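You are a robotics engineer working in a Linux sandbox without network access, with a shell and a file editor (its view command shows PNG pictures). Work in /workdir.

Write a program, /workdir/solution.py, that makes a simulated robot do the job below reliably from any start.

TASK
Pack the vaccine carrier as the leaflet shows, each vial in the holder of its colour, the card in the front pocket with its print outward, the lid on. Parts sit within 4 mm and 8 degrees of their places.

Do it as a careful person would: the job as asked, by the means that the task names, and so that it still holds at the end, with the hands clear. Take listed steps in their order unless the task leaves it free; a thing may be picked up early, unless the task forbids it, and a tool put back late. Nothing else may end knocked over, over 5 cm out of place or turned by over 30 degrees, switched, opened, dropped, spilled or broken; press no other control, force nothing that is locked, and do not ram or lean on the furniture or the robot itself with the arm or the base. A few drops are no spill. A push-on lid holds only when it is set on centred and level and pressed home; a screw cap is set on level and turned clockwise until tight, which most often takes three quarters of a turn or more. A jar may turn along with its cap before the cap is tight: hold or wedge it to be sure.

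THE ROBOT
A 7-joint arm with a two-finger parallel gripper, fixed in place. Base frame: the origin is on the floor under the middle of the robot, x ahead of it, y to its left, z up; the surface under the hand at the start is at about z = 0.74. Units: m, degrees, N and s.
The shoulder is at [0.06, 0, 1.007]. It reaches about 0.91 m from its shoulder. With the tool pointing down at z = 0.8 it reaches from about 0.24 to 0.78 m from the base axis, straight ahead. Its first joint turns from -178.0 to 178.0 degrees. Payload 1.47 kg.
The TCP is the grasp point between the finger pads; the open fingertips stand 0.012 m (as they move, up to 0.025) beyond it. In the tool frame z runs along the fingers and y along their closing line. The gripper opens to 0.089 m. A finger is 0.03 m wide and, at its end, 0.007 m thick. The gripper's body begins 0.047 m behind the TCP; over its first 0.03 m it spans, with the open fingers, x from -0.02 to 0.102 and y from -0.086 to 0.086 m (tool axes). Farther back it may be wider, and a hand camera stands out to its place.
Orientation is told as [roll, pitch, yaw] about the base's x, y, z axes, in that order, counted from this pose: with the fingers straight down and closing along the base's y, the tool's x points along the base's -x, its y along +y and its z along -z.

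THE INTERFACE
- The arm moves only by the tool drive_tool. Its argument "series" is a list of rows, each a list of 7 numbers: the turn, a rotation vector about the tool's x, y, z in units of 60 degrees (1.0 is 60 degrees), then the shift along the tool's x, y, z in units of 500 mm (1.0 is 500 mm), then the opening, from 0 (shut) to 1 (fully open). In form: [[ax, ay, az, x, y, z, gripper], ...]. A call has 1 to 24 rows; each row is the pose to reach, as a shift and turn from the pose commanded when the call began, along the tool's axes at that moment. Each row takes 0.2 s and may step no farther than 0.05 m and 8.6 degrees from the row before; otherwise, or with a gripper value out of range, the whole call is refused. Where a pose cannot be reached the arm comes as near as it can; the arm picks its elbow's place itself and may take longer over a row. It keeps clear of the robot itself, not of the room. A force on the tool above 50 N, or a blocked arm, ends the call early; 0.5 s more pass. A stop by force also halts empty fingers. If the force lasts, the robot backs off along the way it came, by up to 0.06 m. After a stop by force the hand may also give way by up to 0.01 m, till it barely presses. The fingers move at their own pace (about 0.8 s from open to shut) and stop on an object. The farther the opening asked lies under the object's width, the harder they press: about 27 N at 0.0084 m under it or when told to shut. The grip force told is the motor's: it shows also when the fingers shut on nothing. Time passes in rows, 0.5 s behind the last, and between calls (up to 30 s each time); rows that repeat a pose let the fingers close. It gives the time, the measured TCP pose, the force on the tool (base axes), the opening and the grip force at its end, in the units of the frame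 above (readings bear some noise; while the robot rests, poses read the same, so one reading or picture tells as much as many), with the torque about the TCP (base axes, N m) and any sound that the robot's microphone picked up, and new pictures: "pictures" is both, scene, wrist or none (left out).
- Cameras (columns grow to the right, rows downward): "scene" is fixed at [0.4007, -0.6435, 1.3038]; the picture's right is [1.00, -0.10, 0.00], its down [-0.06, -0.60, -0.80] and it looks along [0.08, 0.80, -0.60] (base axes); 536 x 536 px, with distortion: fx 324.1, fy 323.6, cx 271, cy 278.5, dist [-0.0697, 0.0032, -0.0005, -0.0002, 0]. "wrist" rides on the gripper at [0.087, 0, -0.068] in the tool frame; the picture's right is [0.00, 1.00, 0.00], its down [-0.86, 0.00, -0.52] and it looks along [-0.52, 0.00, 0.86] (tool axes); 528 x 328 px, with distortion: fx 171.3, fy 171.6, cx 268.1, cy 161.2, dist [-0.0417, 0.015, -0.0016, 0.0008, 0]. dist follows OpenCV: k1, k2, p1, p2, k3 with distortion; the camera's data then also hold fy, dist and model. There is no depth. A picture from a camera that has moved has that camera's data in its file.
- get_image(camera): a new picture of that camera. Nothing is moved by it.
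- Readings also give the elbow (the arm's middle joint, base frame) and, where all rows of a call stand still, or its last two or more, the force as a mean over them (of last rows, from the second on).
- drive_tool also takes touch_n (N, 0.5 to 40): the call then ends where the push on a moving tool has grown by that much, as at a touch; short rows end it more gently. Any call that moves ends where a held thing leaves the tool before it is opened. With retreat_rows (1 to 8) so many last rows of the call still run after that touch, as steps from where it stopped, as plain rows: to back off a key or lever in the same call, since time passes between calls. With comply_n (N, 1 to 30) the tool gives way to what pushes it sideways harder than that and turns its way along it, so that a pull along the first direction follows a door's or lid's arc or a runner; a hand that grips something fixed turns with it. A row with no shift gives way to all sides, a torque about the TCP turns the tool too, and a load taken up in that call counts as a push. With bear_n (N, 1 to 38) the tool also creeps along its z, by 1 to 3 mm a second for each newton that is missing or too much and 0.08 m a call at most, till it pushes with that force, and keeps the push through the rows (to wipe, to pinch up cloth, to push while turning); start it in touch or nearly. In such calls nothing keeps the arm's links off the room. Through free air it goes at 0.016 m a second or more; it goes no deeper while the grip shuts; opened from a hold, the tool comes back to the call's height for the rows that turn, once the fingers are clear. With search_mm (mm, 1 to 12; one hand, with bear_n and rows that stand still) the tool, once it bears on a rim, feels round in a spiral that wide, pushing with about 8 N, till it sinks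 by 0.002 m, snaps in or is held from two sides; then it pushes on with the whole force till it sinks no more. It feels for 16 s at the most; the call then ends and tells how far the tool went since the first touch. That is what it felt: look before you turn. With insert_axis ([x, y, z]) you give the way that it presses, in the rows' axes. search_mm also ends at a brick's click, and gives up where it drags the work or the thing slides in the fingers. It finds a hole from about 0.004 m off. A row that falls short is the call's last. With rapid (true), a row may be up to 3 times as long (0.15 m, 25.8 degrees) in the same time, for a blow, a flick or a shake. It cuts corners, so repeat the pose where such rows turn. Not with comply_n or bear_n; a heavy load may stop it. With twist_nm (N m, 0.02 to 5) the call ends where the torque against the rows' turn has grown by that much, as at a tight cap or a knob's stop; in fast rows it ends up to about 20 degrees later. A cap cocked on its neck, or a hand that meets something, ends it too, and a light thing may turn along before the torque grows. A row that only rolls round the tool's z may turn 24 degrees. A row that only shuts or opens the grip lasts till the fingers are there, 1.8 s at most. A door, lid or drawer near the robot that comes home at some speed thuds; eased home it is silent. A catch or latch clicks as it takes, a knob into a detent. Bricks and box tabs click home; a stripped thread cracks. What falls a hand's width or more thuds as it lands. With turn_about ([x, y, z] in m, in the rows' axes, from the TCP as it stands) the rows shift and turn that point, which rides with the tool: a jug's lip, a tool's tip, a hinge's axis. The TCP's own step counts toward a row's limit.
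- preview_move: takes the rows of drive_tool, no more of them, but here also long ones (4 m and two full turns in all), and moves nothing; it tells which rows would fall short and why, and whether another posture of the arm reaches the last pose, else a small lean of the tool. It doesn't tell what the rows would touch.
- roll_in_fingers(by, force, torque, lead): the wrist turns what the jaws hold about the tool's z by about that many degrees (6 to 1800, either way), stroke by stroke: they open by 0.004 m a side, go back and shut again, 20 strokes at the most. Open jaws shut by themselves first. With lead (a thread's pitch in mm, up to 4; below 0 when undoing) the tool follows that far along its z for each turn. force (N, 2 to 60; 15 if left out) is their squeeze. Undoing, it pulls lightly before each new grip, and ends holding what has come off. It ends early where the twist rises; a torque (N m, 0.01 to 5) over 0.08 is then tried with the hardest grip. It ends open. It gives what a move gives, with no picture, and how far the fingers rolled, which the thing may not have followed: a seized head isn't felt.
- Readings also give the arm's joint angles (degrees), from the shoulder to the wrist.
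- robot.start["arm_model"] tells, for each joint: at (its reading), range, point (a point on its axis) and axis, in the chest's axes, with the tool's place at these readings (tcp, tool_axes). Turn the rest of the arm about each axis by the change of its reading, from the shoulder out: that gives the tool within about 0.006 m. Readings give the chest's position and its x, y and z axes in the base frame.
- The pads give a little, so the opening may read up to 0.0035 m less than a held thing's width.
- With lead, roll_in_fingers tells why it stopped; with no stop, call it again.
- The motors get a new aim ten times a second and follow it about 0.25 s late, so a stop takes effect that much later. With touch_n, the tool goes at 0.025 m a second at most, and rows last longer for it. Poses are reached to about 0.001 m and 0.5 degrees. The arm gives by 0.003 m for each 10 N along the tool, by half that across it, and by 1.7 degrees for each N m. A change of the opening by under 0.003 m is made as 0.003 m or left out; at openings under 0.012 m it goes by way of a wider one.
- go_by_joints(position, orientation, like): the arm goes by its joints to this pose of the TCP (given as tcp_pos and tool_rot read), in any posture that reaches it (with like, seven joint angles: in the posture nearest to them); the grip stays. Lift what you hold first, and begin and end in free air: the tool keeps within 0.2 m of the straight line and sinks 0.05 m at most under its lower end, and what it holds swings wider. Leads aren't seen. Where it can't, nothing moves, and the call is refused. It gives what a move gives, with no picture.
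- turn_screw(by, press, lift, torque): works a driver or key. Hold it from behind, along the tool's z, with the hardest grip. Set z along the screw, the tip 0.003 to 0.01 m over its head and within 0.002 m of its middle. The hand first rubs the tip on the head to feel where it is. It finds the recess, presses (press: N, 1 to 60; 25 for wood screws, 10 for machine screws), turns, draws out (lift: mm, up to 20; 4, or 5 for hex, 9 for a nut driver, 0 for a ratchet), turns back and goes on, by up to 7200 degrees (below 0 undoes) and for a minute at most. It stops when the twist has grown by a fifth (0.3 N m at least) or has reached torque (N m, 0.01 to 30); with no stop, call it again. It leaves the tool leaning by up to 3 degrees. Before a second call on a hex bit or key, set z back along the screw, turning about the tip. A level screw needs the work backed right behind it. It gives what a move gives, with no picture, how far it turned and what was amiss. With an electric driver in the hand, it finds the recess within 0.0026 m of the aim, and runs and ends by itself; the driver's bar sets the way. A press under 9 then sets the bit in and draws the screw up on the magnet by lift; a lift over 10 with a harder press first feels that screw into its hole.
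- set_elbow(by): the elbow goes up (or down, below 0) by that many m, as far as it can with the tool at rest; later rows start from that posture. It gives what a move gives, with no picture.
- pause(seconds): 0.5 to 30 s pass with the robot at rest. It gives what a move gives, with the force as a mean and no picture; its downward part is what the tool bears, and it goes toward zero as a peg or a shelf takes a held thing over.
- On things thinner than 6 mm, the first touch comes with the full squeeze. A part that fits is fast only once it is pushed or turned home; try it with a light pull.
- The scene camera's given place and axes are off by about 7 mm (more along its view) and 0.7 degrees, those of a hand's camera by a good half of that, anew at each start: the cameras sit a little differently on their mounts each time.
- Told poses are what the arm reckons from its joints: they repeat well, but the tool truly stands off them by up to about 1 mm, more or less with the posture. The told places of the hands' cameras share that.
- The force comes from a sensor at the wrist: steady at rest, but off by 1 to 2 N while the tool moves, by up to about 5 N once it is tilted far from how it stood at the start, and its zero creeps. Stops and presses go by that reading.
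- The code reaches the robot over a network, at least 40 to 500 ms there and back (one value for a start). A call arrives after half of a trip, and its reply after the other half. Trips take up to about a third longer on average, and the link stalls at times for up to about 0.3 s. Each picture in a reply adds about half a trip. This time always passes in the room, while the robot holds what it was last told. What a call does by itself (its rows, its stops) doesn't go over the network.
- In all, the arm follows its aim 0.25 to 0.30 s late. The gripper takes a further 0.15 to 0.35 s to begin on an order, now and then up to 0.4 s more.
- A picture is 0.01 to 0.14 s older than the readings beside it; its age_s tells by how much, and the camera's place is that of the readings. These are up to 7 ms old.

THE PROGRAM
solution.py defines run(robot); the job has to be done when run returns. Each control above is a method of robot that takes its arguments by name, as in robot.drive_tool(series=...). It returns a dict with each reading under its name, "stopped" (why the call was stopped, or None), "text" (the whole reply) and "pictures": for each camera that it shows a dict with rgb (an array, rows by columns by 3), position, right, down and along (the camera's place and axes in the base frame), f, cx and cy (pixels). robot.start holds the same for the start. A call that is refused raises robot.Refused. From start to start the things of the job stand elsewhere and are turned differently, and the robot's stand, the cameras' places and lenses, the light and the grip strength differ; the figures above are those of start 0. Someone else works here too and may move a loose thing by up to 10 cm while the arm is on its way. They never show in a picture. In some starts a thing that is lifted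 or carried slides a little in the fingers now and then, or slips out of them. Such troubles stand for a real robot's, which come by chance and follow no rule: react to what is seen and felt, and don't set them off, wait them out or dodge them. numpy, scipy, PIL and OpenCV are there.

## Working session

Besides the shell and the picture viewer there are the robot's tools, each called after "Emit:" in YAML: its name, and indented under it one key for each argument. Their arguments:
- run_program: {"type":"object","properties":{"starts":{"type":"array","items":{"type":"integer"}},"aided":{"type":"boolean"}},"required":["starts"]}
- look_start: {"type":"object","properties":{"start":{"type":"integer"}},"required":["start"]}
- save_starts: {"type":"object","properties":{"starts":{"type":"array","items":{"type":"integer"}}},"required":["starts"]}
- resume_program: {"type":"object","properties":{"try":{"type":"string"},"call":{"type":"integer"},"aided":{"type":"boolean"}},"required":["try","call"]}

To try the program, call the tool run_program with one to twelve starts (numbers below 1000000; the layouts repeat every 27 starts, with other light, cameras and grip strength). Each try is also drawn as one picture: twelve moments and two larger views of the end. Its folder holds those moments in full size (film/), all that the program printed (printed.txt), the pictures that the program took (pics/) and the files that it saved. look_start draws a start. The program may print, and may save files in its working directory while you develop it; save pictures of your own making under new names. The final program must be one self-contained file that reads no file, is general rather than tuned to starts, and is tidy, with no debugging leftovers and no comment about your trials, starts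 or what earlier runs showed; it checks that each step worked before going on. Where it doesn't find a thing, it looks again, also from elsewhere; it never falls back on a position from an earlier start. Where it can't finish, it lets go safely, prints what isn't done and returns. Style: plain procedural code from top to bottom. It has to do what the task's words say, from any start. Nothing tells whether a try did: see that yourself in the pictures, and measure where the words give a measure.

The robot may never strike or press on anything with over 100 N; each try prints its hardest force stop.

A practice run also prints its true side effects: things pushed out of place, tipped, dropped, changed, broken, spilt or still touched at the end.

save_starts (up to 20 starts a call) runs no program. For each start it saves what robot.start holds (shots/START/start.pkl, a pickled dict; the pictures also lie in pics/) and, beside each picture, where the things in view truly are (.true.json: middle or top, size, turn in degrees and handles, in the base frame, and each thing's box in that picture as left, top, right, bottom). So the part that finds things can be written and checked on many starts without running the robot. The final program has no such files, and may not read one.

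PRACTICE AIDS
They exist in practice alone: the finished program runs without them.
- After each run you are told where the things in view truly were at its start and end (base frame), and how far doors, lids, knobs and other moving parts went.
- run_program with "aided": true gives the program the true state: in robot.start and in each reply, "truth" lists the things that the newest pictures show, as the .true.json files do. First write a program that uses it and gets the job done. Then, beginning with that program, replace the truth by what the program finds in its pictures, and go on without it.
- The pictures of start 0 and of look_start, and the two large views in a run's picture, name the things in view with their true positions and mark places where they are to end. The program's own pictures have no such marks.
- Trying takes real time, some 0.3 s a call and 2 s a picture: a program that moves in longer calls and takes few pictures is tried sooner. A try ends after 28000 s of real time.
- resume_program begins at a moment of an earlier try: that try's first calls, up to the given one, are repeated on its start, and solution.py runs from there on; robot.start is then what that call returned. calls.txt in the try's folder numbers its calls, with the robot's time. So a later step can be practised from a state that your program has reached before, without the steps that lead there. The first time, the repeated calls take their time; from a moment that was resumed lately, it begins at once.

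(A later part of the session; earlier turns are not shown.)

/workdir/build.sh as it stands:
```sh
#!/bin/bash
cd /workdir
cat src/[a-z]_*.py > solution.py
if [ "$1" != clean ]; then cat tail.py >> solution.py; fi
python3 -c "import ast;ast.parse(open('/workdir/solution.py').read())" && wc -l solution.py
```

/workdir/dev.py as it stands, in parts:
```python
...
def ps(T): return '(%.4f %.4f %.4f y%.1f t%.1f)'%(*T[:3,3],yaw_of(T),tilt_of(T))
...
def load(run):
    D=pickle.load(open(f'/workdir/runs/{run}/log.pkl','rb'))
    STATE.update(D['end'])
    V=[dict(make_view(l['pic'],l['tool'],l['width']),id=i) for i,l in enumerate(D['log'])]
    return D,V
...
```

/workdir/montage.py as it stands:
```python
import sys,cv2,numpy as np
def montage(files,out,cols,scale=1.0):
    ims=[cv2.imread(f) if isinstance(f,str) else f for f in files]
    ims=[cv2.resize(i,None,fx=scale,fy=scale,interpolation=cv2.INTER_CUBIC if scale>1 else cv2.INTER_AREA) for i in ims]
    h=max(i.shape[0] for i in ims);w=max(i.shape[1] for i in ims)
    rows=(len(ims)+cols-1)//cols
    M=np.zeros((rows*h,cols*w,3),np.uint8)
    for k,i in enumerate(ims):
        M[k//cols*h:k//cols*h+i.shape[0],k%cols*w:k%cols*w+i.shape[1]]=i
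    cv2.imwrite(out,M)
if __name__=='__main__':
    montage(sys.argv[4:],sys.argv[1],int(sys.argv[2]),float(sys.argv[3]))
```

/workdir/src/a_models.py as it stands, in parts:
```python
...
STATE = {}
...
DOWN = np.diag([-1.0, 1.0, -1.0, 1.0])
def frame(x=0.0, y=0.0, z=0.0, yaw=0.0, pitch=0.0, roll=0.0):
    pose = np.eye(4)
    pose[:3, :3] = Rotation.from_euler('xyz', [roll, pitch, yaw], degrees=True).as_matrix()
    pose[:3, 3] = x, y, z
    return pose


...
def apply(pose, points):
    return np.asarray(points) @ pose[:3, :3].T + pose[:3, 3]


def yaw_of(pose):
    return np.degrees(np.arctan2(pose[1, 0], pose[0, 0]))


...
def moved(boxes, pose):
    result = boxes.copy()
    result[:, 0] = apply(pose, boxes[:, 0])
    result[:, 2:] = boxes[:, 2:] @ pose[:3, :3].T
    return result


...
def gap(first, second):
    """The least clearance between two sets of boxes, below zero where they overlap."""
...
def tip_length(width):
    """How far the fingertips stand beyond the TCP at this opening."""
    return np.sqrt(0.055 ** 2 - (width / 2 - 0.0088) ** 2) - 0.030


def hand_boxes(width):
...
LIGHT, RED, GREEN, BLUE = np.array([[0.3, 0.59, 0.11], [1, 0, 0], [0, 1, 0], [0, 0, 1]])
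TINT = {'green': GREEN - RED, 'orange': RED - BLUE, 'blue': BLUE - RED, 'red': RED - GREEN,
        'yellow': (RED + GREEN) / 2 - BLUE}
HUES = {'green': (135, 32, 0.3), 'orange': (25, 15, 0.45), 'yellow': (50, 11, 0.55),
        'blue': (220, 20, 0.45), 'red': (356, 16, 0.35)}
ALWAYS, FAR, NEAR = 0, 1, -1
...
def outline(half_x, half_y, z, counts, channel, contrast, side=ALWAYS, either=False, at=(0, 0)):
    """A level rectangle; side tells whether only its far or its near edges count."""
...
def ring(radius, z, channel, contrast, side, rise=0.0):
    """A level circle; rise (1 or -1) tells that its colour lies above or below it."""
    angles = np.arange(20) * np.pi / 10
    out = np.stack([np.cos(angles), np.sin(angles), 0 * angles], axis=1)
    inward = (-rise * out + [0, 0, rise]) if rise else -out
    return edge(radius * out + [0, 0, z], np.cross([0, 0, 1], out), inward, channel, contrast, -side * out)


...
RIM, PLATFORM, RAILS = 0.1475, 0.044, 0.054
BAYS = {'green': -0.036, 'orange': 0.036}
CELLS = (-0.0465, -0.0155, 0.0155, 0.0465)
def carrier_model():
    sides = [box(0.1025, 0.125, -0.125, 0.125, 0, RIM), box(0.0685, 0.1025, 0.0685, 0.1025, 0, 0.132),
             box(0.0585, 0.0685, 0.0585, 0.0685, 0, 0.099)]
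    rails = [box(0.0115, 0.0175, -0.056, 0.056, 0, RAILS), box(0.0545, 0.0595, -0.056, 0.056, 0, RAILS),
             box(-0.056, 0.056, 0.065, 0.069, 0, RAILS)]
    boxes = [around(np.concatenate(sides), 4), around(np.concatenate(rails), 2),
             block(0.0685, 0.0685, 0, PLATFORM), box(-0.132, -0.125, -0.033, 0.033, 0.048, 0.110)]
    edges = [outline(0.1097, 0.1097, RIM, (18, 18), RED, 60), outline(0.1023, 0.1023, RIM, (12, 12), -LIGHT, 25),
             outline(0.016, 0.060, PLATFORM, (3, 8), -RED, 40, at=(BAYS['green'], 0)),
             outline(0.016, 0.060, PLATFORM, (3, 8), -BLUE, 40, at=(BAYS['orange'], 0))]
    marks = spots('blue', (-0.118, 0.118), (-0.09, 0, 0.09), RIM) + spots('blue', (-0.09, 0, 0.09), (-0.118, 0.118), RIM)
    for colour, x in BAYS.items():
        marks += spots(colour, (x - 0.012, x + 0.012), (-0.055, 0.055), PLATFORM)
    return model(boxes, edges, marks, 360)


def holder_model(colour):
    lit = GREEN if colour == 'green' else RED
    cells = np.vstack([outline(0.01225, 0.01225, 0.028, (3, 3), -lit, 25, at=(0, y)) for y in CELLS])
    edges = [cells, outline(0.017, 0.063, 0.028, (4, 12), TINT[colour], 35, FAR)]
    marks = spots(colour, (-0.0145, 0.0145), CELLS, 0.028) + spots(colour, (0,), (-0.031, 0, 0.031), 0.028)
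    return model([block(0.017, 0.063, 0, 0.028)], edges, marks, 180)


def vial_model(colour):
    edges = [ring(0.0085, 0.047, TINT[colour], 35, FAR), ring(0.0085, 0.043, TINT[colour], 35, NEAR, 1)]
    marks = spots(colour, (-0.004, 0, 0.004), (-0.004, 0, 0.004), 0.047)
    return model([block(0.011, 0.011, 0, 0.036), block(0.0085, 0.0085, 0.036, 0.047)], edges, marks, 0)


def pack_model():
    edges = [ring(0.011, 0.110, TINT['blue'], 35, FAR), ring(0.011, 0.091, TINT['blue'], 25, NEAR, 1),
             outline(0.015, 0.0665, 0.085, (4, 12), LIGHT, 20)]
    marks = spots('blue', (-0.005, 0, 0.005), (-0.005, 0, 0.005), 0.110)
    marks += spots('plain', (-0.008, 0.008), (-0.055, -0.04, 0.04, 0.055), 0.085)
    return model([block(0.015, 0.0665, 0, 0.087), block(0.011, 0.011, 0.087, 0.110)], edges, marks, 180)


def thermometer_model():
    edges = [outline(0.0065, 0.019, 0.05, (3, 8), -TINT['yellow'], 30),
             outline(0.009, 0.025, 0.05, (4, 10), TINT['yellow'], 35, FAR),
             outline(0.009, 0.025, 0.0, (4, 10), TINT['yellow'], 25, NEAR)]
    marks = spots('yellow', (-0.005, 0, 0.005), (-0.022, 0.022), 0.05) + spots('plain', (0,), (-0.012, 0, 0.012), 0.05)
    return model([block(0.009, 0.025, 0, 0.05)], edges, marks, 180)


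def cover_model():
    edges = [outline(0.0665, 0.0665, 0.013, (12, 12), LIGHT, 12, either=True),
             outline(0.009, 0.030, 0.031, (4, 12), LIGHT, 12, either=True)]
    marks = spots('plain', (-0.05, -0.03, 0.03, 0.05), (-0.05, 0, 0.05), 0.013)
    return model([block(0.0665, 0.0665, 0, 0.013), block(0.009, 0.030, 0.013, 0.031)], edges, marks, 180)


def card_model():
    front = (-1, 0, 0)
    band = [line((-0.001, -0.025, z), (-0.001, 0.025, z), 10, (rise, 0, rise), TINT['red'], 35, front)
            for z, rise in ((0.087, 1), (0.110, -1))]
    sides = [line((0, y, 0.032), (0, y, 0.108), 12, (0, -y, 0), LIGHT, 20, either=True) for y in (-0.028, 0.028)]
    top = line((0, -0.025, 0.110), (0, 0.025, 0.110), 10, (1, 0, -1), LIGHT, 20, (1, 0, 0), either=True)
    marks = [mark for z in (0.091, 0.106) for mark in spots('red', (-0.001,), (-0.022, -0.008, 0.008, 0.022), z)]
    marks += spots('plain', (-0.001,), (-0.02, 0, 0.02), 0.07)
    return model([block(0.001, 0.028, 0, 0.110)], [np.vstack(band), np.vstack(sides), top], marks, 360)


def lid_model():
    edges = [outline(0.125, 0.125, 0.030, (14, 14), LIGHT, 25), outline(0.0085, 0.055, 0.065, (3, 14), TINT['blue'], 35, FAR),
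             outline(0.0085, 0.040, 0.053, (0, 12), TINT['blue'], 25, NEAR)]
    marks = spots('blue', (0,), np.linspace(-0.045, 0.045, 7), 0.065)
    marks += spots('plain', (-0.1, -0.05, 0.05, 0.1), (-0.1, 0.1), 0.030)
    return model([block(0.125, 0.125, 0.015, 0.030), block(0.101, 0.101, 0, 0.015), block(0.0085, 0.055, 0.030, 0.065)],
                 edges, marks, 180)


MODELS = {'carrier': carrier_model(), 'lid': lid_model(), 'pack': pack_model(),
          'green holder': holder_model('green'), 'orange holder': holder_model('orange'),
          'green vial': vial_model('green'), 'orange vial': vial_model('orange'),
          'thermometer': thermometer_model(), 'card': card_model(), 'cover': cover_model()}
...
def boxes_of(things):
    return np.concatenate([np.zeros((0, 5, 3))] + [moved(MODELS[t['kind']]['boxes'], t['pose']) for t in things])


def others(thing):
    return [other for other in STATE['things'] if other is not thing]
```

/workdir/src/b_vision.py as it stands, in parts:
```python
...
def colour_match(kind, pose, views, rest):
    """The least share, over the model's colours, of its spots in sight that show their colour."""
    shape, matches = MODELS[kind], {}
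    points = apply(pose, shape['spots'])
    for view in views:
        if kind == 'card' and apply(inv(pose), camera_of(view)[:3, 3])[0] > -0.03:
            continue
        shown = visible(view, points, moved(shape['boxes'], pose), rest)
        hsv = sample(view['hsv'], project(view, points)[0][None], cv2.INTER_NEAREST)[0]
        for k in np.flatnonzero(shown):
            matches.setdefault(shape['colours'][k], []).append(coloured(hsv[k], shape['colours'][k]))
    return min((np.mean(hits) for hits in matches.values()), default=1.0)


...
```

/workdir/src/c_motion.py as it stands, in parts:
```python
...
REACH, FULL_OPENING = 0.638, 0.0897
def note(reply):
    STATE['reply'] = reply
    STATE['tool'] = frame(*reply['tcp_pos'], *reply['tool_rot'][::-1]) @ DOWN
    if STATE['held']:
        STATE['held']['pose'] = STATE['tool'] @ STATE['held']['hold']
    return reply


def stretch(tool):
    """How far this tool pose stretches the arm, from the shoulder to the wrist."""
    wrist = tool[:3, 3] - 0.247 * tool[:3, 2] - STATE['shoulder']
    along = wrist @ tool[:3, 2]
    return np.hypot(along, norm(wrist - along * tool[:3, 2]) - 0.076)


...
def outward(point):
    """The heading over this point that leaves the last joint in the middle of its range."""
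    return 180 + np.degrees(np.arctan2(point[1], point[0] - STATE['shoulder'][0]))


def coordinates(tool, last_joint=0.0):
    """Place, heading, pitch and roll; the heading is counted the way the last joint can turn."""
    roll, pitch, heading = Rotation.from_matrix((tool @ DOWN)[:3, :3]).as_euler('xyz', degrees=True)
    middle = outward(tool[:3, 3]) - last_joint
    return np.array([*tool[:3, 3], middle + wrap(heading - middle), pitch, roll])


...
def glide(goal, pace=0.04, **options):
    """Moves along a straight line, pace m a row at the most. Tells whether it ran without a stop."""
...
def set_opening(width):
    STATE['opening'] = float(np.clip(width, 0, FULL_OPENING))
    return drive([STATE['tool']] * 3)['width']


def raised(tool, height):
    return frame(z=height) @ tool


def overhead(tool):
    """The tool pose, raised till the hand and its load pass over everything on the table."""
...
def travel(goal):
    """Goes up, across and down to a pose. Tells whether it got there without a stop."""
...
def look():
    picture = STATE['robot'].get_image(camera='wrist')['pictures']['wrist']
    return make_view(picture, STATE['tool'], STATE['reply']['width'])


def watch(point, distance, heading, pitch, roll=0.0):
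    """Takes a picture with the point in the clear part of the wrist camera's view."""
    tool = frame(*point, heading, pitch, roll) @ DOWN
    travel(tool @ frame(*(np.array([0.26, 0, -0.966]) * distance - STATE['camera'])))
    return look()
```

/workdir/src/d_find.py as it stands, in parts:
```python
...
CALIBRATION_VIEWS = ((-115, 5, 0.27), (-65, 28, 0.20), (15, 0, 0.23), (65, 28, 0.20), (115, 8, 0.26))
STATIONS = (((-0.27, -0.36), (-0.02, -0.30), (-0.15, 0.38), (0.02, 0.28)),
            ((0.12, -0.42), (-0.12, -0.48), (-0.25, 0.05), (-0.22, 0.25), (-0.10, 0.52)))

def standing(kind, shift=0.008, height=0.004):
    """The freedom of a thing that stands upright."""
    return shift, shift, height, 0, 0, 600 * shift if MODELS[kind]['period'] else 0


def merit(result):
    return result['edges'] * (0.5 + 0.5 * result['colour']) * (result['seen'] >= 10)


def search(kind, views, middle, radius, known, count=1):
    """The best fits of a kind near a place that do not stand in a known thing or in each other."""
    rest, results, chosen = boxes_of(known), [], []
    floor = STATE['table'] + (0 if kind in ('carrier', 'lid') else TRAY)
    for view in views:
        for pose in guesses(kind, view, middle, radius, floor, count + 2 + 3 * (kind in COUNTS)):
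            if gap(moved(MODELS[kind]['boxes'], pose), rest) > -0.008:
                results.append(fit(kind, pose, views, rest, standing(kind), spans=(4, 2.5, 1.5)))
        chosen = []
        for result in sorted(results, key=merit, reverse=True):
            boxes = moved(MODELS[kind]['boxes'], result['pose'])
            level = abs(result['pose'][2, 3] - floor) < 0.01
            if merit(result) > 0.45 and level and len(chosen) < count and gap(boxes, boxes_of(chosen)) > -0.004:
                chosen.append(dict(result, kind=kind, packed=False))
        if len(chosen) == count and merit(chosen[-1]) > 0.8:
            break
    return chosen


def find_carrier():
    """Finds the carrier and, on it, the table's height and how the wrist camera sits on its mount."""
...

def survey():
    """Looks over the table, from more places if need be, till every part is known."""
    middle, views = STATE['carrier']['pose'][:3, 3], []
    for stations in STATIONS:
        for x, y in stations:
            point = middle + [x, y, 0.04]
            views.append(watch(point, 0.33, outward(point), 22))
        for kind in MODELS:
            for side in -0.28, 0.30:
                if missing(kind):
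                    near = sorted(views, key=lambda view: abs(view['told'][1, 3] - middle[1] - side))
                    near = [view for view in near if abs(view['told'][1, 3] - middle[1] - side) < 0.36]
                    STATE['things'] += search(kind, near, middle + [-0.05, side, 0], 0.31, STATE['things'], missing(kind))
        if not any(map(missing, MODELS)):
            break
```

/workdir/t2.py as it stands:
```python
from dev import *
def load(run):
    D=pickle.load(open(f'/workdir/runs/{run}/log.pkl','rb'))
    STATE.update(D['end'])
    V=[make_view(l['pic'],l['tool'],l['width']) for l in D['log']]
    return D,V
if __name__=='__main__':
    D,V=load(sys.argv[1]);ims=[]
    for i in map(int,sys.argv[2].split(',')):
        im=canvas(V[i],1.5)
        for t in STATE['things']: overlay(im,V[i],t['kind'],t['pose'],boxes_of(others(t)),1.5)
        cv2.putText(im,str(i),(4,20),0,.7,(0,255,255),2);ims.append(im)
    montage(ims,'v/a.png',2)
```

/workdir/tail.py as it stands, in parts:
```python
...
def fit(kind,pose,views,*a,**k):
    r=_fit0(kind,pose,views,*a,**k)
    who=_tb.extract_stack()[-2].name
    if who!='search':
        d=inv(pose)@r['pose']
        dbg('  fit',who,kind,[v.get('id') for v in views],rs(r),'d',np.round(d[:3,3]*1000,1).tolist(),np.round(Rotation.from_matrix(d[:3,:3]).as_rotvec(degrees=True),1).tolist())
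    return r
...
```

```bash
cd /workdir && python3 - <<'E'
import re
p='src/a_models.py';s=open(p).read()
s=s.replace("outline(0.1097, 0.1097, RIM","outline(0.1102, 0.1102, RIM")
s=s.replace("outline(0.016, 0.060, PLATFORM, (3, 8), -BLUE","outline(0.0157, 0.0597, PLATFORM, (3, 8), -BLUE")
s=s.replace("outline(0.01225, 0.01225, 0.028,","outline(0.0121, 0.0121, 0.0275,").replace("outline(0.017, 0.063, 0.028, (4, 12)","outline(0.0167, 0.063, 0.0277, (4, 12)")
s=s.replace("ring(0.0085, 0.047, TINT[colour], 35, FAR), ring(0.0085, 0.043,","ring(0.0085, 0.0467, TINT[colour], 35, FAR), ring(0.0085, 0.0448,")
s=s.replace("""[ring(0.011, 0.110, TINT['blue'], 35, FAR), ring(0.011, 0.091, TINT['blue'], 25, NEAR, 1),
             outline(0.015, 0.0665, 0.085, (4, 12), LIGHT, 20)]""","""[ring(0.011, 0.109, TINT['blue'], 35, FAR), outline(0.0145, 0.066, 0.0845, (4, 12), LIGHT, 20)]""")
s=s.replace("outline(0.0065, 0.019, 0.05,","outline(0.0055, 0.019, 0.05,").replace("outline(0.009, 0.025, 0.05, (4, 10)","outline(0.009, 0.025, 0.049, (4, 10)").replace("outline(0.009, 0.025, 0.0, (4, 10)","outline(0.008, 0.024, 0.002, (4, 10)")
s=s.replace("'yellow': (50, 11, 0.55)","'yellow': (51, 12, 0.3)").replace("'green': (135, 32, 0.3)","'green': (135, 32, 0.22)")
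s=s.replace("outline(0.0665, 0.0665, 0.013,","outline(0.0663, 0.0663, 0.0125,").replace("outline(0.009, 0.030, 0.031, (4, 12)","outline(0.0086, 0.0293, 0.030, (4, 12)")
s=s.replace("((0.087, 1), (0.110, -1))","((0.087, 1), (0.109, -1))")
s=s.replace("outline(0.125, 0.125, 0.030, (14, 14), LIGHT, 25), outline(0.0085, 0.055, 0.065,","outline(0.1247, 0.1247, 0.028, (14, 14), LIGHT, 25), outline(0.0085, 0.054, 0.063,").replace("outline(0.0085, 0.040, 0.053, (0, 12)","outline(0.0073, 0.040, 0.052, (0, 12)")
open(p,'w').write(s)
E
cat > src/e_plan.py <<'E'
# ---------------------------------------------------------------- choosing a grasp

IMPOSSIBLE = 100
PITCHES = (0, 5, 10, 15, 20, 25)
LEADS = {'holder': 0.060, 'vial': 0.060, 'thermometer': 0.060, 'pack': 0.120, 'cover': 0.040, 'card': 0.050, 'lid': 0.030}


def family(thing):
    return thing['kind'].split()[-1]


def grasp(width, point, heading, pitch, roll=0, cost=0.0):
    """A way to hold a thing: the tool's pose in its frame, with the fingertips' middle at the point."""
    tool = frame(*point, heading, pitch, roll) @ DOWN @ frame(z=-tip_length(width))
    return {'tool': tool, 'width': width, 'cost': cost + abs(pitch - 8) / 15 + abs(roll) / 3}


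def grasps_for(name):
    def dip(pitch):
        return 0.0155 * np.sin(np.radians(abs(pitch)))

    if name == 'holder':
        return [grasp(0.034, (0, 0, 0.0135 + dip(p)), h, p) for h in (90, 270) for p in PITCHES]
    if name == 'vial':
        return [grasp(0.017, (0, 0, 0.039), h, p) for h in range(30, 331, 30) for p in PITCHES]
    if name == 'thermometer':
        return [grasp(0.018 if h % 180 else 0.050, (0, 0, 0.05 - depth), h, p, cost=(0.016 - depth) * 200)
                for h in (0, 90, 180, 270) for p in (-10, *PITCHES) for depth in (0.011, 0.016)]
    if name == 'pack':
        return [grasp(0.022, (x, 0, 0.095), h, p, cost=abs(x) * 200)
                for h in (0, 180) for p in (-10, -5, *PITCHES, 30) for x in (-0.006, -0.003, 0, 0.003, 0.006)]
    if name == 'cover':
        return [grasp(0.018 if h % 180 else 0.060, (0, 0, 0.016 + dip(p)), h, p, cost=0 if h % 180 else 2)
                for h in (0, 90, 180, 270) for p in PITCHES]
    if name == 'card':
        return [grasp(0.002, (0, 0, 0.098 + dip(p)), h, p, cost=p / 8) for h in (90, 270) for p in (0, 5, 10, 15)]
    return [grasp(0.017, (0, 0, 0.046), h, p, r) for h in (90, 270) for p in (*PITCHES, 30) for r in range(-30, 31, 5)]


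def approach_opening(choice):
    return max(choice['width'] + 0.014, 0.02)


def release_opening(choice):
    return max(choice['width'] + 0.006, 0.013)


def effort(tool, opening, lift, obstacles):
    """How awkward a tool pose is: tight, stretched or twisted. lift is how far it must rise straight."""
    twist = abs(coordinates(tool)[3] - outward(tool[:3, 3]))
    reach = max(stretch(tool), stretch(raised(tool, lift)))
    if twist > 140 or reach > REACH:
        return IMPOSSIBLE * 10
    room = gap(moved(hand_boxes(opening), tool), obstacles)
    return IMPOSSIBLE * (room < 0) + 1000 * max(0, 0.005 - room) + 100 * max(0, reach - 0.615) + (twist / 100) ** 2


def choose(thing, place):
    """The grasp, and the way to sit in its place, that suit both the picking and the placing best."""
    obstacles, base = boxes_of(others(thing)), place['base']['pose']
    best, least = None, IMPOSSIBLE
    options = [(choice['cost'] + effort(thing['pose'] @ choice['tool'], approach_opening(choice), LEADS[family(thing)], obstacles),
                choice) for choice in grasps_for(family(thing))]
    for picking, choice in sorted(options, key=lambda option: option[0]):
        for seat, cost in place['seats']:
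            if picking + cost < least:
                lift = STATE['table'] + RIM + 0.012 - (base @ seat)[2, 3]
                tool = raised(base @ seat @ choice['tool'], place['drop'])
                total = picking + cost + effort(tool, release_opening(choice), lift, obstacles)
                if total < least:
                    best, least = dict(choice, seat=seat, effort=total), total
    return best


def place_in(base, x, y, z, yaws, entry, leans=(0,), drop=0.0):
    """A place in the base thing's frame. entry is the height at which its guides begin;
    a part may be let go leaning, or as much as drop above its seat."""
    pivot = frame(z=0.005)
    seats = [(frame(x, y, z) @ pivot @ frame(pitch=lean) @ inv(pivot) @ frame(yaw=yaw), abs(lean) * 0.4)
             for yaw in yaws for lean in leans]
    return {'base': base, 'pose': frame(x, y, z, yaws[0]), 'seats': seats, 'entry': entry, 'drop': drop}


E
cat > src/f_handle.py <<'E'
# ---------------------------------------------------------------- picking and placing

def refit(thing, views, shift=0.004, height=0.002):
    """Updates a standing thing's pose from the pictures. Tells whether it is still seen there."""
    result = fit(thing['kind'], thing['pose'], views, boxes_of(others(thing)), standing(thing['kind'], shift, height))
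    if merit(result) > 0.5:
        thing['pose'] = result['pose']
    return merit(result) > 0.5


def top_of(thing):
    boxes = MODELS[thing['kind']]['boxes']
    return apply(thing['pose'], [0, 0, (boxes[:, 0, 2] + boxes[:, 1, 2]).max()])


def in_hand(thing, view):
    """Fits a held thing, which can shift and swing only between the flat finger pads."""
    pivot = view['tool'] @ frame(z=0.02)
    return fit(thing['kind'], view['tool'] @ thing['hold'], [view], boxes_of(others(thing)),
               (0.003, 0.0003, 0.003, 0.7, 5, 1.5), pivot, spans=(5, 3, 2, 1.5))


def pick(thing, place):
    choice = choose(thing, place)
    if not choice:
        return None
    dbg('PLAN', thing['kind'], 'effort %.1f' % choice['effort'], np.round(coordinates(thing['pose'] @ choice['tool']), 3).tolist(),
        np.round(coordinates(place['base']['pose'] @ choice['seat'] @ choice['tool']), 3).tolist())
    views = [watch(top_of(thing), 0.22, *coordinates(thing['pose'] @ choice['tool'])[3:])]
    if not refit(thing, views):
        return None
    set_opening(approach_opening(choice))
    travel(raised(thing['pose'] @ choice['tool'], 0.035))
    views.append(look())
    if not refit(thing, views):
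        return None
    glide(raised(thing['pose'] @ choice['tool'], 0.022))
    if not glide(thing['pose'] @ choice['tool'], 0.003, touch_n=4):
        return None
    views.append(look())
    refit(thing, views)
    width = set_opening(choice['width'] - 0.012)
    hold = inv(STATE['tool']) @ thing['pose']
    pinch = apply(hold @ choice['tool'], [0, 0, tip_length(choice['width'])])
    thing['hold'] = frame(y=-pinch[1]) @ hold
    dbg('GRIP', width, STATE['reply']['gripper_force'], STATE['reply']['contact_force'], np.round(pinch * 1000, 1))
    STATE['held'] = thing
    in_hand(thing, look())
    glide(raised(STATE['tool'], 0.02), 0.01)
    dbg('LIFTED', STATE['reply']['width'], STATE['reply']['contact_force'])
    return choice


def put(thing, place, choice):
    base = place['base']

    def over(height):
        return raised(base['pose'] @ choice['seat'] @ inv(thing['hold']), height)

    def depth():
        return (inv(base['pose']) @ thing['pose'])[2, 3] - choice['seat'][2, 3]

    travel(over(STATE['table'] + RIM + 0.012 - (base['pose'] @ choice['seat'])[2, 3]))
    view = look()
    refit(STATE['carrier'], [view], 0.001, 0.0005)
    in_hand(thing, view)
    entry = place['entry'] - choice['seat'][2, 3]
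    if base is not STATE['carrier']:
        glide(over(entry + 0.008), 0.02)
        view = look()
        refit(base, [view], 0.001, 0.0003)
        in_hand(thing, view)
    glide(over(entry + 0.005), 0.02)
    if glide(over(0.004 + place['drop']), 0.003, touch_n=4):
        glide(over(-0.004 + 2 * place['drop']), 0.001, touch_n=3)
    dbg('SEATED depth %.4f' % depth(), STATE['reply']['contact_force'], ps(inv(base['pose']) @ thing['pose']))
    STATE['held'] = None
    set_opening(release_opening(choice))
    thing['pose'] = base['pose'] @ choice['seat']
    thing['pose'] = frame(*thing['pose'][:3, 3], yaw_of(thing['pose']))
    glide(raised(STATE['tool'], 0.025), 0.01)
    glide(overhead(STATE['tool']))
    view = look()
    refit(STATE['carrier'], [view], 0.001, 0.0005)
    refit(thing, [view], 0.002, 0.001)
    dbg('RESULT', thing['kind'], ps(inv(base['pose'] @ place['pose']) @ thing['pose']))


def pack(thing, place):
    choice = pick(thing, place)
    if not choice:
        dbg('FAILED pick', thing['kind'])
        print('failed', thing['kind'])
        glide(overhead(STATE['tool']))
        return
    put(thing, place, choice)


def named(word):
    return [thing for thing in STATE['things'] if word in thing['kind']]


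E
cat > src/z_run.py <<'E'
def run(robot):
    picture = robot.start['pictures']['wrist']
    STATE.update(robot=robot, things=[], held=None, mount=np.eye(4), table=0.74, opening=FULL_OPENING,
                 shoulder=np.add(robot.start['chest position'], robot.start['arm_model']['point'][1]))
    note(robot.start)
    STATE['camera'] = apply(inv(STATE['tool']), picture['position'])
    carrier = STATE['carrier'] = find_carrier()
    STATE['things'].append(carrier)
    survey()
    for colour in 'orange', 'green':
        pack(named(colour + ' holder')[0], place_in(carrier, BAYS[colour], 0, PLATFORM, (0, 180), RAILS, range(-6, 7)))
    for colour in 'orange', 'green':
        holder = named(colour + ' holder')[0]
        cells = sorted(CELLS, key=lambda y: apply(holder['pose'], [0, y, 0])[1])
        for vial, y in zip(sorted(named(colour + ' vial'), key=lambda t: t['pose'][1, 3]), cells[:2]):
            pack(vial, place_in(holder, 0, y, 0.003, range(0, 360, 30), 0.028))
    pack(named('thermometer')[0], place_in(carrier, 0, 0, PLATFORM, (0, 180), RAILS))
    slots = (-0.0855, 0, 0), (0, -0.0855, 90), (0, 0.0855, 90), (0.0855, 0, 0)
    for thing, (x, y, yaw) in zip(sorted(named('pack'), key=lambda t: t['pose'][0, 3]), slots):
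        pack(thing, place_in(carrier, x, y, 0.020, (yaw, yaw + 180), RIM))
    pack(named('cover')[0], place_in(carrier, 0, 0, 0.099, (0, 180), 0.132))
    pack(named('card')[0], place_in(carrier, -0.1275, 0, 0.050, (0,), RIM, drop=0.004))
    pack(named('lid')[0], place_in(carrier, 0, 0, RIM - 0.015, (0, 180), RIM))
E
cat > t4.py <<'E'
from dev import *
def dbg(*a): print(*a)
import dev; dev.dbg=dbg
for run_ in sys.argv[1:]:
    D,V=load(run_);carrier=STATE['carrier']
    def go(thing,place):
        t=time.time();c=choose(thing,place)
        if not c: print(thing['kind'],'NONE');return
        print(thing['kind'],'%.1f'%c['effort'],np.round(coordinates(thing['pose']@c['tool']),2).tolist(),np.round(coordinates(place['base']['pose']@c['seat']@c['tool']),2).tolist(),'%.1fs'%(time.time()-t))
        T=place['base']['pose']@c['seat'];thing['pose']=frame(*T[:3,3],yaw_of(T))
    src=open('src/z_run.py').read().split('    survey()\n')[1].replace('pack(','go(').replace('[:2]','')
    exec('if 1:\n'+src)
E
python3 t4.py 009_start0 009_start3
```

```text
orange holder 8.4 [0.49, 0.29, 0.78, 267.42, 5.0, 0.0] [0.65, 0.04, 0.82, 270.8, 4.99, 3.01] 0.2s
green holder 8.8 [0.49, 0.45, 0.78, 267.49, 5.0, 0.0] [0.58, 0.04, 0.82, 270.27, 4.99, -3.01] 0.1s
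orange vial 0.6 [0.43, 0.24, 0.81, 240.0, 10.0, 0.0] [0.65, 0.0, 0.85, 120.54, 10.0, 0.0] 0.0s
orange vial 1.3 [0.43, 0.32, 0.81, 270.0, 10.0, 0.0] [0.65, 0.02, 0.85, 270.54, 10.0, 0.0] 0.0s
orange vial 1.3 [0.44, 0.43, 0.81, 270.0, 10.0, 0.0] [0.65, 0.05, 0.85, 270.54, 10.0, 0.0] 0.1s
orange vial 3.1 [0.44, 0.47, 0.81, 270.0, 0.0, 0.0] [0.65, 0.09, 0.85, 180.54, 0.0, 0.0] 0.1s
green vial 0.8 [0.43, 0.28, 0.81, 210.0, 5.0, 0.0] [0.58, -0.01, 0.85, 240.54, 5.0, 0.0] 0.1s
green vial 1.1 [0.43, 0.36, 0.81, 240.0, 10.0, 0.0] [0.58, 0.02, 0.85, 270.54, 10.0, 0.0] 0.1s
green vial 1.1 [0.43, 0.39, 0.81, 240.0, 10.0, 0.0] [0.58, 0.05, 0.85, 270.54, 10.0, 0.0] 0.1s
green vial 2.5 [0.44, 0.5, 0.81, 240.0, 10.0, 0.0] [0.58, 0.09, 0.85, 120.54, 10.0, 0.0] 0.2s
thermometer 4.8 [0.51, -0.3, 0.8, 179.54, 10.0, 0.0] [0.61, 0.04, 0.84, 180.54, 10.0, 0.0] 0.0s
pack 1.7 [0.48, -0.18, 0.86, 179.69, 0.0, 0.0] [0.53, 0.04, 0.88, 180.54, 0.0, 0.0] 0.0s
pack 1.7 [0.53, -0.18, 0.86, 179.65, 10.0, 0.0] [0.62, -0.03, 0.88, 90.54, 10.0, 0.0] 0.0s
pack 1.6 [0.59, -0.18, 0.86, 179.86, 10.0, 0.0] [0.62, 0.12, 0.88, 270.54, 10.0, 0.0] 0.0s
pack 1.0 [0.65, -0.18, 0.86, 179.46, 10.0, 0.0] [0.69, 0.04, 0.88, 180.54, 10.0, 0.0] 0.0s
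cover 1.2 [0.62, -0.34, 0.78, 89.84, 10.0, 0.0] [0.62, 0.04, 0.88, 270.54, 10.0, 0.0] 0.0s
card 2.7 [0.46, -0.36, 0.86, 89.34, 0.0, 0.0] [0.49, 0.04, 0.91, 90.54, 0.0, 0.0] 0.0s
lid 1.3 [0.67, 0.34, 0.81, 269.85, 10.0, 0.0] [0.62, 0.04, 0.94, 270.54, 10.0, 0.0] 0.1s
orange holder 8.4 [0.59, 0.33, 0.78, 271.8, 5.0, 0.0] [0.73, 0.09, 0.82, 270.67, 4.99, 3.01] 0.1s
green holder 8.3 [0.59, 0.48, 0.78, 271.67, 10.0, -0.0] [0.66, 0.09, 0.82, 269.88, 9.99, -3.05] 0.1s
orange vial 0.9 [0.54, 0.27, 0.81, 270.0, 10.0, 0.0] [0.73, 0.05, 0.85, 120.41, 10.0, 0.0] 0.0s
orange vial 2.6 [0.53, 0.34, 0.8, 270.0, 25.0, 0.0] [0.73, 0.09, 0.85, 120.41, 25.0, 0.0] 0.1s
orange vial 2.7 [0.53, 0.45, 0.81, 270.0, 20.0, 0.0] [0.73, 0.12, 0.85, 120.41, 20.0, 0.0] 0.1s
orange vial 4.0 [0.53, 0.49, 0.81, 240.0, 25.0, 0.0] [0.73, 0.13, 0.85, 270.41, 25.0, 0.0] 0.1s
green vial 0.7 [0.53, 0.31, 0.81, 210.0, 5.0, 0.0] [0.66, 0.04, 0.85, 240.41, 5.0, 0.0] 0.1s
green vial 1.3 [0.53, 0.38, 0.81, 270.0, 10.0, 0.0] [0.66, 0.07, 0.85, 270.41, 10.0, 0.0] 0.1s
green vial 1.1 [0.53, 0.42, 0.81, 210.0, 10.0, 0.0] [0.66, 0.1, 0.85, 270.41, 10.0, 0.0] 0.2s
green vial 2.7 [0.53, 0.53, 0.81, 240.0, 20.0, 0.0] [0.66, 0.13, 0.85, 270.41, 20.0, -0.0] 0.1s
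thermometer 0.4 [0.51, -0.32, 0.79, 183.22, 5.0, 0.0] [0.7, 0.09, 0.84, 180.41, 5.0, 0.0] 0.0s
pack 1.7 [0.58, -0.14, 0.86, 180.26, 0.0, 0.0] [0.62, 0.09, 0.88, 180.41, 0.0, 0.0] 0.0s
pack 2.3 [0.63, -0.14, 0.86, 180.19, 10.0, 0.0] [0.7, 0.01, 0.88, 90.41, 10.0, 0.0] 0.1s
pack 2.0 [0.69, -0.14, 0.86, 180.21, 20.0, 0.0] [0.7, 0.17, 0.88, 270.41, 20.0, 0.0] 0.0s
pack 1.4 [0.75, -0.14, 0.86, 180.17, 20.0, 0.0] [0.77, 0.09, 0.88, 180.41, 20.0, 0.0] 0.0s
cover 1.2 [0.69, -0.29, 0.78, 93.47, 10.0, 0.0] [0.7, 0.09, 0.88, 270.41, 10.0, -0.0] 0.0s
card NONE
lid 8.3 [0.76, 0.38, 0.8, 269.81, 30.0, 15.0] [0.69, 0.08, 0.94, 270.41, 30.0, 15.0] 0.0s
```

```bash
cd /workdir && grep -E "search (card|therm|cover)" runs/009_start3/dbg.txt; python3 t2.py 009_start3 6,7
```

```text
  search thermometer [7, 6] (0.5076 -0.3190 0.7382 y-176.8 t0.0) e0.89 c0.25 n100
  search card [7, 6] (0.5725 0.0846 0.7433 y0.5 t0.0) e1.00 c1.00 n10
  search cover [7, 6] (0.6865 -0.2943 0.7405 y3.5 t0.0) e0.95 c1.00 n95
```

View /workdir/v/a.png

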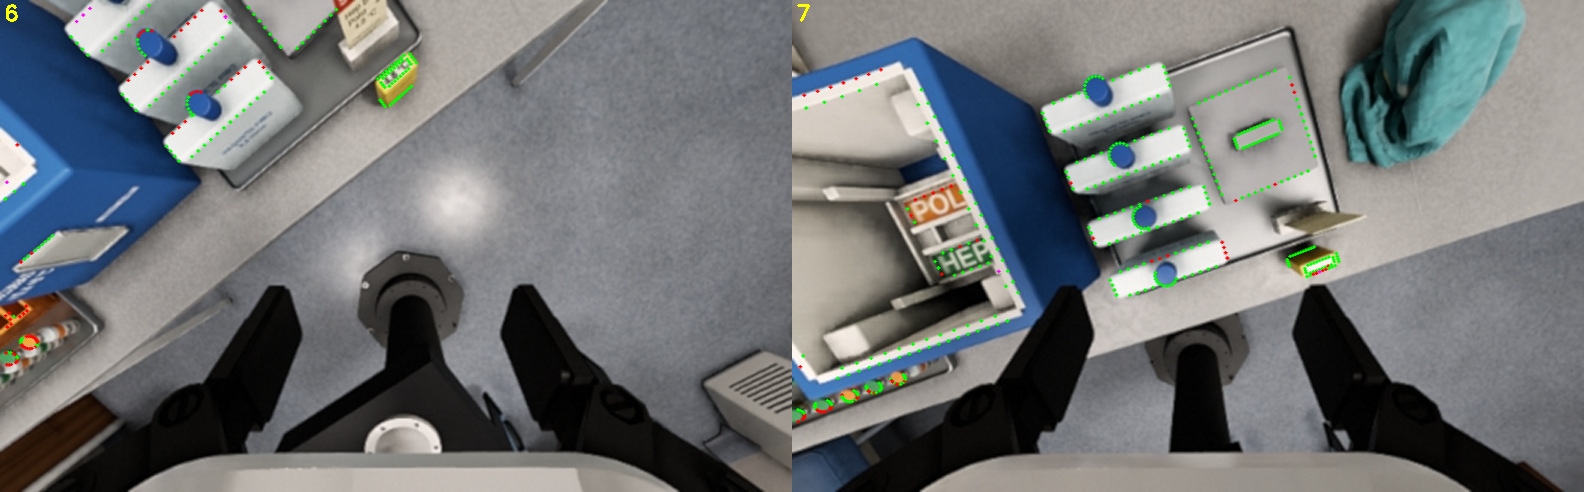

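```bash
cd /workdir && python3 - <<'E'
p='src/b_vision.py';s=open(p).read()
s=s.replace("""of its spots in sight that show their colour.\"\"\"""","""of its spots in sight that show their colour (nan: none in sight).\"\"\"""")
s=s.replace("for hits in matches.values()), default=1.0)","for hits in matches.values()), default=np.nan)")
open(p,'w').write(s)
p='src/d_find.py';s=open(p).read()
s=s.replace("""STATIONS = (((-0.27, -0.36), (-0.02, -0.30), (-0.15, 0.38), (0.02, 0.28)),
            ((0.12, -0.42), (-0.12, -0.48), (-0.25, 0.05), (-0.22, 0.25), (-0.10, 0.52)))""","""STATIONS = (((-0.12, -0.36, 40), (-0.02, -0.30, 20), (-0.15, 0.38, 20), (0.02, 0.28, 25)),
            ((0.05, -0.42, 35), (-0.15, -0.45, 0), (-0.20, -0.15, 35), (-0.22, 0.15, 15), (-0.10, 0.52, 25)))""")
s=s.replace("for x, y in stations:","for x, y, pitch in stations:").replace("watch(point, 0.33, outward(point), 22)","watch(point, 0.33, outward(point), pitch)")
s=s.replace("(0.5 + 0.5 * result['colour'])","(0.5 + 0.5 * np.fmin(result['colour'], 1))")
s=s.replace("""            level = abs(result['pose'][2, 3] - floor) < 0.01
            if merit(result) > 0.45 and level and""","""            sound = (merit(result) > 0.45 and result['colour'] > 0.2 and abs(result['pose'][2, 3] - floor) < 0.01
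                     and result['seen'] > 0.3 * len(MODELS[kind]['edges']))
            if sound and""")
open(p,'w').write(s)
E
./build.sh
```

```text
908 solution.py
```

Emit:
run_program:
  starts: [0]

```text
start 0: the program ran to its end; ended at 582 s after 367 calls; force stops 0; side effects: none; picture: runs/010_start0/film.png
truly, at the start (base frame, m): vaccine carrier middle [0.613, 0.043, 0.814], turned -89.0 degrees; coolant pack middle [0.471, -0.181, 0.799], turned -90.0 degrees; coolant pack middle [0.533, -0.181, 0.799], turned -90.0 degrees; coolant pack middle [0.595, -0.181, 0.799], turned -90.0 degrees; coolant pack middle [0.657, -0.181, 0.799], turned -90.0 degrees; green vial holder middle [0.494, 0.451, 0.758], turned -92.0 degrees; green-capped vial middle [0.441, 0.505, 0.767], turned -122.0 degrees; green-capped vial middle [0.436, 0.395, 0.767], turned -97.0 degrees; green-capped vial middle [0.435, 0.358, 0.767], turned -72.0 degrees; green-capped vial middle [0.432, 0.284, 0.767], turned -47.0 degrees; orange vial holder middle [0.487, 0.295, 0.758], turned -92.0 degrees; orange-capped vial middle [0.439, 0.468, 0.767], turned -122.0 degrees; orange-capped vial middle [0.438, 0.432, 0.767], turned -97.0 degrees; orange-capped vial middle [0.433, 0.321, 0.767], turned -72.0 degrees; orange-capped vial middle [0.43, 0.247, 0.767], turned -47.0 degrees; carrier thermometer middle [0.512, -0.301, 0.769], turned -90.0 degrees
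truly, at the end (base frame, m): vaccine carrier middle [0.613, 0.043, 0.814], turned -89.0 degrees; green-capped vial middle [0.436, 0.395, 0.767], turned -97.0 degrees; orange-capped vial middle [0.439, 0.468, 0.767], turned -122.0 degrees; orange-capped vial middle [0.438, 0.432, 0.767], turned -97.0 degrees; record card middle [0.465, -0.361, 0.799], turned -90.0 degrees; carrier lid middle [0.616, 0.043, 0.911], turned -89.0 degrees; coolant tray middle [0.564, -0.261, 0.757], turned -90.0 degrees; vial tray middle [0.463, 0.374, 0.746], turned -92.0 degrees
failed card
END cpu 14 time 582.0 calls 368 mount [ 1.56  0.53 -5.29] [ 3.3 -4.2  5. ]
missing []
```

```bash
cd /workdir; grep -E "PLAN|GRIP|LIFTED|SEATED|RESULT|FAILED|SOUND" runs/010_start0/dbg.txt | cut -c1-200
```

```text
PLAN orange holder effort 7.7 [0.487, 0.295, 0.782, 267.379, 5.0, 0.0] [0.651, 0.041, 0.822, 270.741, 4.993, 3.011]
GRIP 0.0335 27.0 [0.1, 0.3, 0.5] [ 0.1 -0.6 24.6]
LIFTED 0.0335 [0.0, 0.2, -0.4]
SEATED depth 0.0020 [-0.2, 0.1, 0.9] (0.0364 0.0006 0.0460 y-179.9 t3.2)
RESULT orange holder (-0.0004 0.0003 0.0002 y179.6 t0.0)
PLAN green holder effort 7.5 [0.494, 0.45, 0.783, 267.357, 5.0, 0.0] [0.582, 0.042, 0.822, 270.177, 4.993, -3.011]
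GRIP 0.0335 26.5 [0.1, 0.3, 0.3] [ 0.3  0.2 24. ]
LIFTED 0.0335 [-0.1, 0.0, -0.2]
SEATED depth 0.0018 [-0.7, 0.5, 0.6] (-0.0359 -0.0005 0.0458 y-179.7 t3.0)
RESULT green holder (0.0008 -0.0002 0.0005 y179.7 t0.0)
PLAN orange vial effort 0.3 [0.428, 0.245, 0.808, 240.0, 10.0, 0.0] [0.648, 0.0, 0.849, 150.086, 10.0, 0.0]
GRIP 0.0175 27.0 [0.0, 0.4, 0.3] [ 0.6 -0.6 25.8]
LIFTED 0.0175 [0.1, 0.3, -0.3]
SEATED depth 0.0015 [0.4, 0.0, 0.6] (-0.0003 0.0465 0.0045 y89.9 t0.2)
RESULT orange vial (0.0000 -0.0012 0.0002 y90.0 t0.0)
PLAN orange vial effort 1.2 [0.433, 0.318, 0.808, 270.0, 10.0, 0.0] [0.652, 0.034, 0.85, 90.155, 10.0, -0.0]
GRIP 0.0175 27.2 [-0.1, 0.2, 0.2] [ 0.2 -0.9 24.9]
LIFTED 0.0175 [-0.3, 0.2, -0.1]
SEATED depth 0.0012 [-0.1, -0.2, 0.5] (-0.0004 0.0150 0.0042 y-0.4 t0.0)
RESULT orange vial (-0.0013 -0.0010 0.0002 y-0.0 t0.0)
PLAN green vial effort 0.8 [0.43, 0.284, 0.809, 210.0, 5.0, 0.0] [0.58, -0.006, 0.85, 240.164, 5.0, 0.0]
GRIP 0.0175 27.2 [-0.1, 0.2, 0.5] [-0.5 -0.1 25.2]
LIFTED 0.0175 [-0.2, 0.2, 0.0]
SEATED depth 0.0014 [-0.4, 0.2, 0.9] (-0.0003 0.0463 0.0044 y-150.1 t0.1)
RESULT green vial (0.0000 -0.0000 0.0000 y-150.0 t0.0)
PLAN green vial effort 0.9 [0.433, 0.355, 0.807, 240.0, 10.0, 0.0] [0.582, 0.023, 0.85, 270.178, 10.0, 0.0]
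GRIP 0.0175 27.0 [-0.2, 0.6, 0.5] [-0.2  0.4 25.1]
LIFTED 0.0175 [-0.1, 0.3, 0.0]
SEATED depth 0.0012 [-0.1, 0.4, 0.4] (-0.0003 0.0157 0.0042 y-150.1 t0.1)
RESULT green vial (-0.0005 0.0011 0.0002 y-150.0 t0.0)
PLAN thermometer effort 4.8 [0.513, -0.296, 0.801, 89.057, 10.0, -0.0] [0.617, 0.048, 0.841, 90.5, 10.0, -0.0]
GRIP 0.018 27.1 [0.2, 0.0, 0.3] [ 0.2  0.2 25. ]
LIFTED 0.018 [0.1, 0.2, -0.2]
SEATED depth 0.0005 [-0.3, -0.1, 0.8] (0.0005 -0.0005 0.0445 y-0.3 t0.1)
RESULT thermometer (-0.0008 -0.0003 0.0004 y-0.0 t0.0)
PLAN pack effort 1.7 [0.475, -0.181, 0.864, 179.776, 0.0, 0.0] [0.534, 0.043, 0.879, 180.487, 0.0, 0.0]
GRIP 0.0227 26.6 [-0.1, 0.3, 0.4] [ 0.2  0.1 24.7]
LIFTED 0.0227 [0.1, 0.2, -3.0]
SEATED depth 0.0001 [0.2, 0.2, -2.1] (-0.0856 -0.0002 0.0201 y-0.3 t0.0)
RESULT pack (-0.0004 -0.0002 -0.0002 y0.3 t0.0)
PLAN pack effort 1.7 [0.526, -0.181, 0.864, 179.804, 10.0, 0.0] [0.617, -0.035, 0.878, 90.381, 10.0, 0.0]
GRIP 0.0227 27.3 [0.0, 0.3, 0.6] [-0.1 -0.2 26.1]
LIFTED 0.0227 [0.4, 0.2, -2.7]
SEATED depth 0.0003 [0.0, 0.0, -2.0] (0.0001 -0.0849 0.0203 y-90.2 t0.4)
RESULT pack (0.0006 -0.0005 0.0000 y-179.6 t0.0)
PLAN pack effort 1.6 [0.589, -0.181, 0.863, 179.678, 10.0, 0.0] [0.616, 0.121, 0.878, 270.482, 10.0, 0.0]
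GRIP 0.0227 26.7 [-0.3, 0.2, 0.9] [-0.5 -0.3 25.6]
LIFTED 0.0227 [0.1, 0.2, -2.7]
SEATED depth -0.0010 [0.2, 0.3, -2.4] (0.0002 0.0855 0.0190 y90.1 t0.2)
RESULT pack (0.0001 -0.0003 -0.0002 y0.7 t0.0)
PLAN pack effort 1.0 [0.651, -0.181, 0.863, 179.619, 10.0, 0.0] [0.694, 0.045, 0.878, 180.517, 10.0, 0.0]
GRIP 0.0227 26.6 [0.3, -0.1, 0.6] [-0.6  0.3 25.1]
LIFTED 0.0227 [0.4, 0.2, -2.9]
SEATED depth -0.0005 [0.4, 0.3, -1.5] (0.0860 -0.0004 0.0195 y-0.0 t0.1)
RESULT pack (0.0007 -0.0002 -0.0002 y0.1 t0.0)
PLAN cover effort 1.2 [0.619, -0.337, 0.787, 89.852, 10.0, -0.0] [0.617, 0.04, 0.881, 270.431, 10.0, 0.0]
GRIP 0.0112 26.9 [0.5, -0.2, 0.3] [ 1.1 -0.3 23.4]
LIFTED 0.0115 [0.3, -0.1, 0.0]
SEATED depth -0.0025 [0.0, 0.5, 2.6] (0.0001 -0.0001 0.0965 y179.9 t0.1)
RESULT cover (0.0034 -0.0005 0.0018 y177.9 t0.0)
PLAN card effort 2.7 [0.464, -0.36, 0.864, 89.627, 0.0, 0.0] [0.489, 0.043, 0.911, 90.479, 0.0, 0.0]
FAILED pick card
PLAN lid effort 1.3 [0.67, 0.336, 0.809, 269.808, 10.0, -0.0] [0.616, 0.039, 0.941, 270.479, 10.0, 0.0]
GRIP 0.018 26.8 [-0.4, 0.2, 0.9] [ 0.2 -0.5 26.1]
LIFTED 0.018 [0.2, 0.4, -2.7]
SEATED depth 0.0061 [0.1, 0.6, -1.3] (-0.0000 -0.0001 0.1386 y-179.7 t0.1)
RESULT lid (0.0001 -0.0002 0.0053 y-179.9 t0.0)
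```

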